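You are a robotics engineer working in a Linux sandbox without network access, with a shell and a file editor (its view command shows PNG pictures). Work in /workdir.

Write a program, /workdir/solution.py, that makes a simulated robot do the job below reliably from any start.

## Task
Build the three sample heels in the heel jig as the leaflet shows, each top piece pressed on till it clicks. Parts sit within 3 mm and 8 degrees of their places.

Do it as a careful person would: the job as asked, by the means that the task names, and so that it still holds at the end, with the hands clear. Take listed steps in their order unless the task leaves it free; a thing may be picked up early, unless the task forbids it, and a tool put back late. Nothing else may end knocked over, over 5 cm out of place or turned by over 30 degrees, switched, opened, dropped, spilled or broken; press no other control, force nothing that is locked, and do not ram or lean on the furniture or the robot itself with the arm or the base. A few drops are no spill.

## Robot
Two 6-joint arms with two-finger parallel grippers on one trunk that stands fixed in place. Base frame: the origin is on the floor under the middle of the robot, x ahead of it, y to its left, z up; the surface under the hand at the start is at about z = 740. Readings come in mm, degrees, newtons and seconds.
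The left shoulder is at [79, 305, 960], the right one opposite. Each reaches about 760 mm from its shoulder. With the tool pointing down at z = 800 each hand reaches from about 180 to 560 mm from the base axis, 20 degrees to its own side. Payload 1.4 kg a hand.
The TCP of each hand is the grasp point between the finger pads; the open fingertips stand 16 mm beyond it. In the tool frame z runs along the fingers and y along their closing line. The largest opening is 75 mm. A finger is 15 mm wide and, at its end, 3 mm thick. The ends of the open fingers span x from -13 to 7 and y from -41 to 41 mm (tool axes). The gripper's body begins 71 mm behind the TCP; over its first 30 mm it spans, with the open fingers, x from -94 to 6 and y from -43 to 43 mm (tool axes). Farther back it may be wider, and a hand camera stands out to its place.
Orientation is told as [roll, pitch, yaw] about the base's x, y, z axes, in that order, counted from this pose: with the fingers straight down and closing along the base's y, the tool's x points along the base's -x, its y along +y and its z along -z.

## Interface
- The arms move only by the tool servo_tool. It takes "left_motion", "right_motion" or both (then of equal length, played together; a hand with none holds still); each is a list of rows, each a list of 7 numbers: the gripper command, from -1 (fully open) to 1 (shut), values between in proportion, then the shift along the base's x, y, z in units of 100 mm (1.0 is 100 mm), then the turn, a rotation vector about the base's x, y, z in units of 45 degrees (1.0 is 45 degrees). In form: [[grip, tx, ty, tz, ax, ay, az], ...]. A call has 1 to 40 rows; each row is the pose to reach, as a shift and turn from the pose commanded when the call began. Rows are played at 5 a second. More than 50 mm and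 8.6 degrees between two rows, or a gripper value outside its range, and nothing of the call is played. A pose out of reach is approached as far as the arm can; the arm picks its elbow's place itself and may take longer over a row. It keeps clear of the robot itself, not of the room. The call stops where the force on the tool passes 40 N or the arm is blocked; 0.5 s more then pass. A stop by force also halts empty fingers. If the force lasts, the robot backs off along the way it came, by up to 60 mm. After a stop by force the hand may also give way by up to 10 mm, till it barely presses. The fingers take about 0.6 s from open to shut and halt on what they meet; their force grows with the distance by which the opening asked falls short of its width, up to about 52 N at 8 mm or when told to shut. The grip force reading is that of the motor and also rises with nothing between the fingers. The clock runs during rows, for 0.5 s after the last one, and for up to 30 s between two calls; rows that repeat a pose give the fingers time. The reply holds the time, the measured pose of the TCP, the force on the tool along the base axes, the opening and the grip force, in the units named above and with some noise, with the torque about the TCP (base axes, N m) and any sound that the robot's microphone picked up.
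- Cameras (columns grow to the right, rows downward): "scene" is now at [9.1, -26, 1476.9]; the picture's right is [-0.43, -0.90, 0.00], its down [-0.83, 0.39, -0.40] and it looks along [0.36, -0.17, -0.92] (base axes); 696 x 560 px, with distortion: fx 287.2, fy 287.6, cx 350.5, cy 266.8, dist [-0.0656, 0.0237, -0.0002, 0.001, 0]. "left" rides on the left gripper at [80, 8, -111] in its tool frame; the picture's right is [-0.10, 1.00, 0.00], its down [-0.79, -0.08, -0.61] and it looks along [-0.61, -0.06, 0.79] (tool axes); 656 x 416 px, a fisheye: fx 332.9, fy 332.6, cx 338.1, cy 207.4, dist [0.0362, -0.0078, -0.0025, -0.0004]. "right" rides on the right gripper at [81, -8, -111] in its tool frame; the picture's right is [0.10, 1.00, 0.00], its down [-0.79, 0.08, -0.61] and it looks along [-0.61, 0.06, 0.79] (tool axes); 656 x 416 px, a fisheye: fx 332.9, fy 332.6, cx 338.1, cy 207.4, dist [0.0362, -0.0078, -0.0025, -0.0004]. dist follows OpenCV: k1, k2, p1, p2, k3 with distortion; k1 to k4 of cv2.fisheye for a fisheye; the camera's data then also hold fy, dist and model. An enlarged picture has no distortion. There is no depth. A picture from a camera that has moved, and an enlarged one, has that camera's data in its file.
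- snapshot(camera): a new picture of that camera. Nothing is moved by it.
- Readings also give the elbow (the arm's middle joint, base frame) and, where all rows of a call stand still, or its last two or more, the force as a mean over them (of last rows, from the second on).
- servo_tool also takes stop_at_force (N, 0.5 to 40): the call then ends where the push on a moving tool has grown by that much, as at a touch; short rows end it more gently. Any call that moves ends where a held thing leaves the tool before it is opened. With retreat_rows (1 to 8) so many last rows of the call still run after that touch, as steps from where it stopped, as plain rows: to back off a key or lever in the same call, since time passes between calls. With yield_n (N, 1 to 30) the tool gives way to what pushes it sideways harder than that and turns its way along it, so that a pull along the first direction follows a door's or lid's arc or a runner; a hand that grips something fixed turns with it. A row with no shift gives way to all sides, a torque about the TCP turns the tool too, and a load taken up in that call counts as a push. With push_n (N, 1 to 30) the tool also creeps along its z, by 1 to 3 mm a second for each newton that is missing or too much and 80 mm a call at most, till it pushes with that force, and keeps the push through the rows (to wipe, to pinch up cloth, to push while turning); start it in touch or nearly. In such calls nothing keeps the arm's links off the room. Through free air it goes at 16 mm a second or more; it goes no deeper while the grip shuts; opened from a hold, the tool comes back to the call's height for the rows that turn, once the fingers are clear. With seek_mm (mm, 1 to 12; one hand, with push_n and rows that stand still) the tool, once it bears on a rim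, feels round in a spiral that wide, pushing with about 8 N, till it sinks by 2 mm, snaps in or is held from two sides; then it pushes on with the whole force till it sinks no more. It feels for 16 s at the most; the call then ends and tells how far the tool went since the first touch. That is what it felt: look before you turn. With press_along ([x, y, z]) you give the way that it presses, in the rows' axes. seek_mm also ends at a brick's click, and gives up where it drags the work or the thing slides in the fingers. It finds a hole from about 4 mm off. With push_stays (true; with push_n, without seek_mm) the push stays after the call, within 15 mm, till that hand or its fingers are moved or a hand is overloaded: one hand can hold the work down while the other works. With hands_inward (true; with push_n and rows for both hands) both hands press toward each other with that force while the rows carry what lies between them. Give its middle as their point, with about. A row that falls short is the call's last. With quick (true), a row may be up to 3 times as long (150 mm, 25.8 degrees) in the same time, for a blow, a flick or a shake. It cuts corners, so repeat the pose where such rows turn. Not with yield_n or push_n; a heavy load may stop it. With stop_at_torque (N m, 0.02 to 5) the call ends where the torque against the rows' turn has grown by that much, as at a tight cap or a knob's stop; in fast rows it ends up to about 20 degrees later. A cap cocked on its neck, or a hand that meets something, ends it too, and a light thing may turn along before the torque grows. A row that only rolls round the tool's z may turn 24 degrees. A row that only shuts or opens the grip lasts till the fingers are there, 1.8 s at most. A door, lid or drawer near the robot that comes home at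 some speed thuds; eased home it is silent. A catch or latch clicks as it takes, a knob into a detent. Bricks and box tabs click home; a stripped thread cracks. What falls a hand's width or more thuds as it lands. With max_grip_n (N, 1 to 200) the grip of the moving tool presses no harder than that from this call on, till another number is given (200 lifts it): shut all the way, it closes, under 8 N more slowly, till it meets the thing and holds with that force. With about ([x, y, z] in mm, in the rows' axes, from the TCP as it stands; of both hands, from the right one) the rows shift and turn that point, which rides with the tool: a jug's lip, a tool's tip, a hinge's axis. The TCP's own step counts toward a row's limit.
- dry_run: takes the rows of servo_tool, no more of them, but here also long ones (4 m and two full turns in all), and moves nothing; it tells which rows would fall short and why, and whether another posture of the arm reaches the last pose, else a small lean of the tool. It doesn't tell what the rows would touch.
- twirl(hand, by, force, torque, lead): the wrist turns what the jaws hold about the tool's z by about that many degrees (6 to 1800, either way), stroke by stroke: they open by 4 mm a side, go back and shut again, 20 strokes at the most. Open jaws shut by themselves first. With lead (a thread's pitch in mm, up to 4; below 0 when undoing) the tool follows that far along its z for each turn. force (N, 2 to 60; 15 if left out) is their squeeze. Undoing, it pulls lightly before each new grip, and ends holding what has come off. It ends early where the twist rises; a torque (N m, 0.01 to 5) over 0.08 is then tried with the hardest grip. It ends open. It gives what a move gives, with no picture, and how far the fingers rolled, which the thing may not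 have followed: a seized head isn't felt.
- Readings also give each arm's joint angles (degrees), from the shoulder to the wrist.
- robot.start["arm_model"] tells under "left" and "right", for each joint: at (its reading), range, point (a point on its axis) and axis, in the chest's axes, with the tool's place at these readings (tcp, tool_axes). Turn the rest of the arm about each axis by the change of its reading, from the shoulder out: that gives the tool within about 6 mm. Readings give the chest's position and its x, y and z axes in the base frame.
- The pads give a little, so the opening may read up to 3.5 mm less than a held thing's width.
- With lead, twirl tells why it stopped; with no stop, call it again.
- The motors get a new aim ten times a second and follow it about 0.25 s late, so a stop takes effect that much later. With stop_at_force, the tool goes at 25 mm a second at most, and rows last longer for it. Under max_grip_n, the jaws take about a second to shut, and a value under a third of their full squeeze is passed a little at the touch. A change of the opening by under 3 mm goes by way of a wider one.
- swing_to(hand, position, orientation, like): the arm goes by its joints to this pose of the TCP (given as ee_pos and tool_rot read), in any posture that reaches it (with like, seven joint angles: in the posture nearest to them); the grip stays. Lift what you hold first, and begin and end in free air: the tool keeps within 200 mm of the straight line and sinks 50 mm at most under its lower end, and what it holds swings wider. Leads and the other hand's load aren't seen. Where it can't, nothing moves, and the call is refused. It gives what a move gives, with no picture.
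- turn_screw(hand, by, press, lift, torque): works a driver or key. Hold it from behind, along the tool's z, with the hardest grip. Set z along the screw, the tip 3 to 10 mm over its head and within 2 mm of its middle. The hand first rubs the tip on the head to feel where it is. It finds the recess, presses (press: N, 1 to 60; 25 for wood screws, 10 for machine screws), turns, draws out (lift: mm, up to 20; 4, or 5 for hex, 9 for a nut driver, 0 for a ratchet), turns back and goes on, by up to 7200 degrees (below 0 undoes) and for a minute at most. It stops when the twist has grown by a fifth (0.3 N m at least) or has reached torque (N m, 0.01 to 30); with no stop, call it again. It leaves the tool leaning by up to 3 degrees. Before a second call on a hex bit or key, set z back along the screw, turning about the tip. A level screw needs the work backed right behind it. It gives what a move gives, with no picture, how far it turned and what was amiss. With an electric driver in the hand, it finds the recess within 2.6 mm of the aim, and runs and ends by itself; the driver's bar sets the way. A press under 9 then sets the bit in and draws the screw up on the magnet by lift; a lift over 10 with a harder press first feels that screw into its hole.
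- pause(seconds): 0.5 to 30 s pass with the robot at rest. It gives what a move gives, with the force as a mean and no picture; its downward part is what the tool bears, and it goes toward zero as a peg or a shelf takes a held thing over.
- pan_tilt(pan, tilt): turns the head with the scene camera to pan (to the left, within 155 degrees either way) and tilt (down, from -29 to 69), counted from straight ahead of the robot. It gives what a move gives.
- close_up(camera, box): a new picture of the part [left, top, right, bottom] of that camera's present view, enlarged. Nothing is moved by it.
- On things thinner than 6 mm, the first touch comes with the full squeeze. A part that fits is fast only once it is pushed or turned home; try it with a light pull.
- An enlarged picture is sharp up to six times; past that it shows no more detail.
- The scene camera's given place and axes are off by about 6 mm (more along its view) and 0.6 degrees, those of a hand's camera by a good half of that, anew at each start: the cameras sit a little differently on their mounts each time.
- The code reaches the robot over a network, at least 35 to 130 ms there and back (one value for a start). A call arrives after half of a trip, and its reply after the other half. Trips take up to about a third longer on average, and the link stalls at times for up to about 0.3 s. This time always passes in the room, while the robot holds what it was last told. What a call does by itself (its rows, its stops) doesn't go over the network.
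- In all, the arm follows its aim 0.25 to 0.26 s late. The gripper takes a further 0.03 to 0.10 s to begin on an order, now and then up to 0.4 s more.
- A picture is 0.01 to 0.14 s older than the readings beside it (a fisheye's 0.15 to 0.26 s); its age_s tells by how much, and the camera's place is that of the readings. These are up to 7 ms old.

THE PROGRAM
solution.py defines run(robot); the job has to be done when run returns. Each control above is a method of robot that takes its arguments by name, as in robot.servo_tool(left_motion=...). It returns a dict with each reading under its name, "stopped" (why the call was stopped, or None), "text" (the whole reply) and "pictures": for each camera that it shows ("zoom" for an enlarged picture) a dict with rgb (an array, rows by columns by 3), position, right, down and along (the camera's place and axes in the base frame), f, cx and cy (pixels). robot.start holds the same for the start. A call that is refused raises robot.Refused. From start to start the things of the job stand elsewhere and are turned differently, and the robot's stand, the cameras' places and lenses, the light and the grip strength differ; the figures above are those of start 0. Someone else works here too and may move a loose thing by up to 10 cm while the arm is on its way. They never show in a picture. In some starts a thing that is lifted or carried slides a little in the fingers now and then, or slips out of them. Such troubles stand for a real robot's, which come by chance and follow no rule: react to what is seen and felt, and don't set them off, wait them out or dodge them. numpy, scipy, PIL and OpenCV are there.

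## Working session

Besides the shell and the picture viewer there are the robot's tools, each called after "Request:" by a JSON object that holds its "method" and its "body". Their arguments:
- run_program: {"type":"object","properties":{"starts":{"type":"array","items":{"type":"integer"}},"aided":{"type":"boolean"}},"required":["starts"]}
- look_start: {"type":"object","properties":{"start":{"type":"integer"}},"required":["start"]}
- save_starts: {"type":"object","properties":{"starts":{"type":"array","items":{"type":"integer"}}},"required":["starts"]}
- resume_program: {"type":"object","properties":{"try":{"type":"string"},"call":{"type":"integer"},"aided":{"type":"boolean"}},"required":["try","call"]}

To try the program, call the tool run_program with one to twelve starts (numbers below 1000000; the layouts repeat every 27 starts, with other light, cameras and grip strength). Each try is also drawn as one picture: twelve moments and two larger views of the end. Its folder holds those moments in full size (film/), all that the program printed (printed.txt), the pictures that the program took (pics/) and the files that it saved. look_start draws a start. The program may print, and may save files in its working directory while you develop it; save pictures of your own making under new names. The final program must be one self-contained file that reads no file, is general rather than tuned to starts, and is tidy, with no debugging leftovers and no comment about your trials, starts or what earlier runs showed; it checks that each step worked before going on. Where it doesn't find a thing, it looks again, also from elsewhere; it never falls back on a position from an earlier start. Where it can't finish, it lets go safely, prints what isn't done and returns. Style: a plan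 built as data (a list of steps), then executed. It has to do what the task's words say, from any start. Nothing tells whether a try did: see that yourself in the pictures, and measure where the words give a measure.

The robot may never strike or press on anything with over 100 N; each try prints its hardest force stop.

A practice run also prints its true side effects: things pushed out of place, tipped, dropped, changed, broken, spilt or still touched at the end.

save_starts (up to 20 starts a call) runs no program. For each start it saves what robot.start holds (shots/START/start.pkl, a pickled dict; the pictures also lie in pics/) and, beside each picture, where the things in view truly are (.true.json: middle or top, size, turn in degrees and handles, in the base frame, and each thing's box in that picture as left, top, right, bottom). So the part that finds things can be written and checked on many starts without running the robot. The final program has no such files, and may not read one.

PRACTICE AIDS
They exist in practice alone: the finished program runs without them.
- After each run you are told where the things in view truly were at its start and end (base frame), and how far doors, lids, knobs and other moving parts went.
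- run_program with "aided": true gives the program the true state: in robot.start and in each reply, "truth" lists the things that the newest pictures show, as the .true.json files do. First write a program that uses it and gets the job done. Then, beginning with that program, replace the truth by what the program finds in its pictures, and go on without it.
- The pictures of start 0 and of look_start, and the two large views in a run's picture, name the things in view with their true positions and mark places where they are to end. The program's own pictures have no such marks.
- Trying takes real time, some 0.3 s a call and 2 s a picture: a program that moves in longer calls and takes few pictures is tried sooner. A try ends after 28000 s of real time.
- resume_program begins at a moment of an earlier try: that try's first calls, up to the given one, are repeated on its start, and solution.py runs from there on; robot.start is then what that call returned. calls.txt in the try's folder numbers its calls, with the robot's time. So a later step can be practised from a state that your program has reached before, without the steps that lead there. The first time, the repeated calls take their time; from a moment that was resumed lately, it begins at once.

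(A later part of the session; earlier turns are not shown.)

View /tmp/s.png

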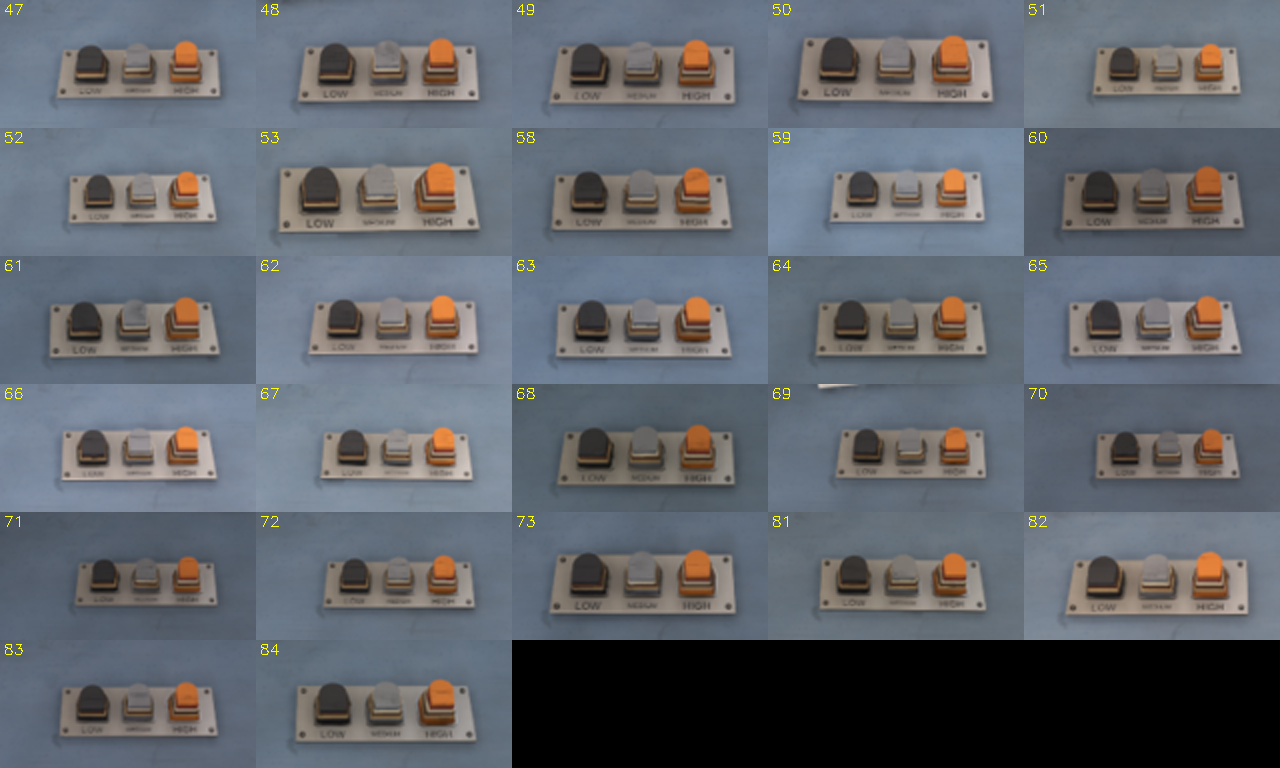

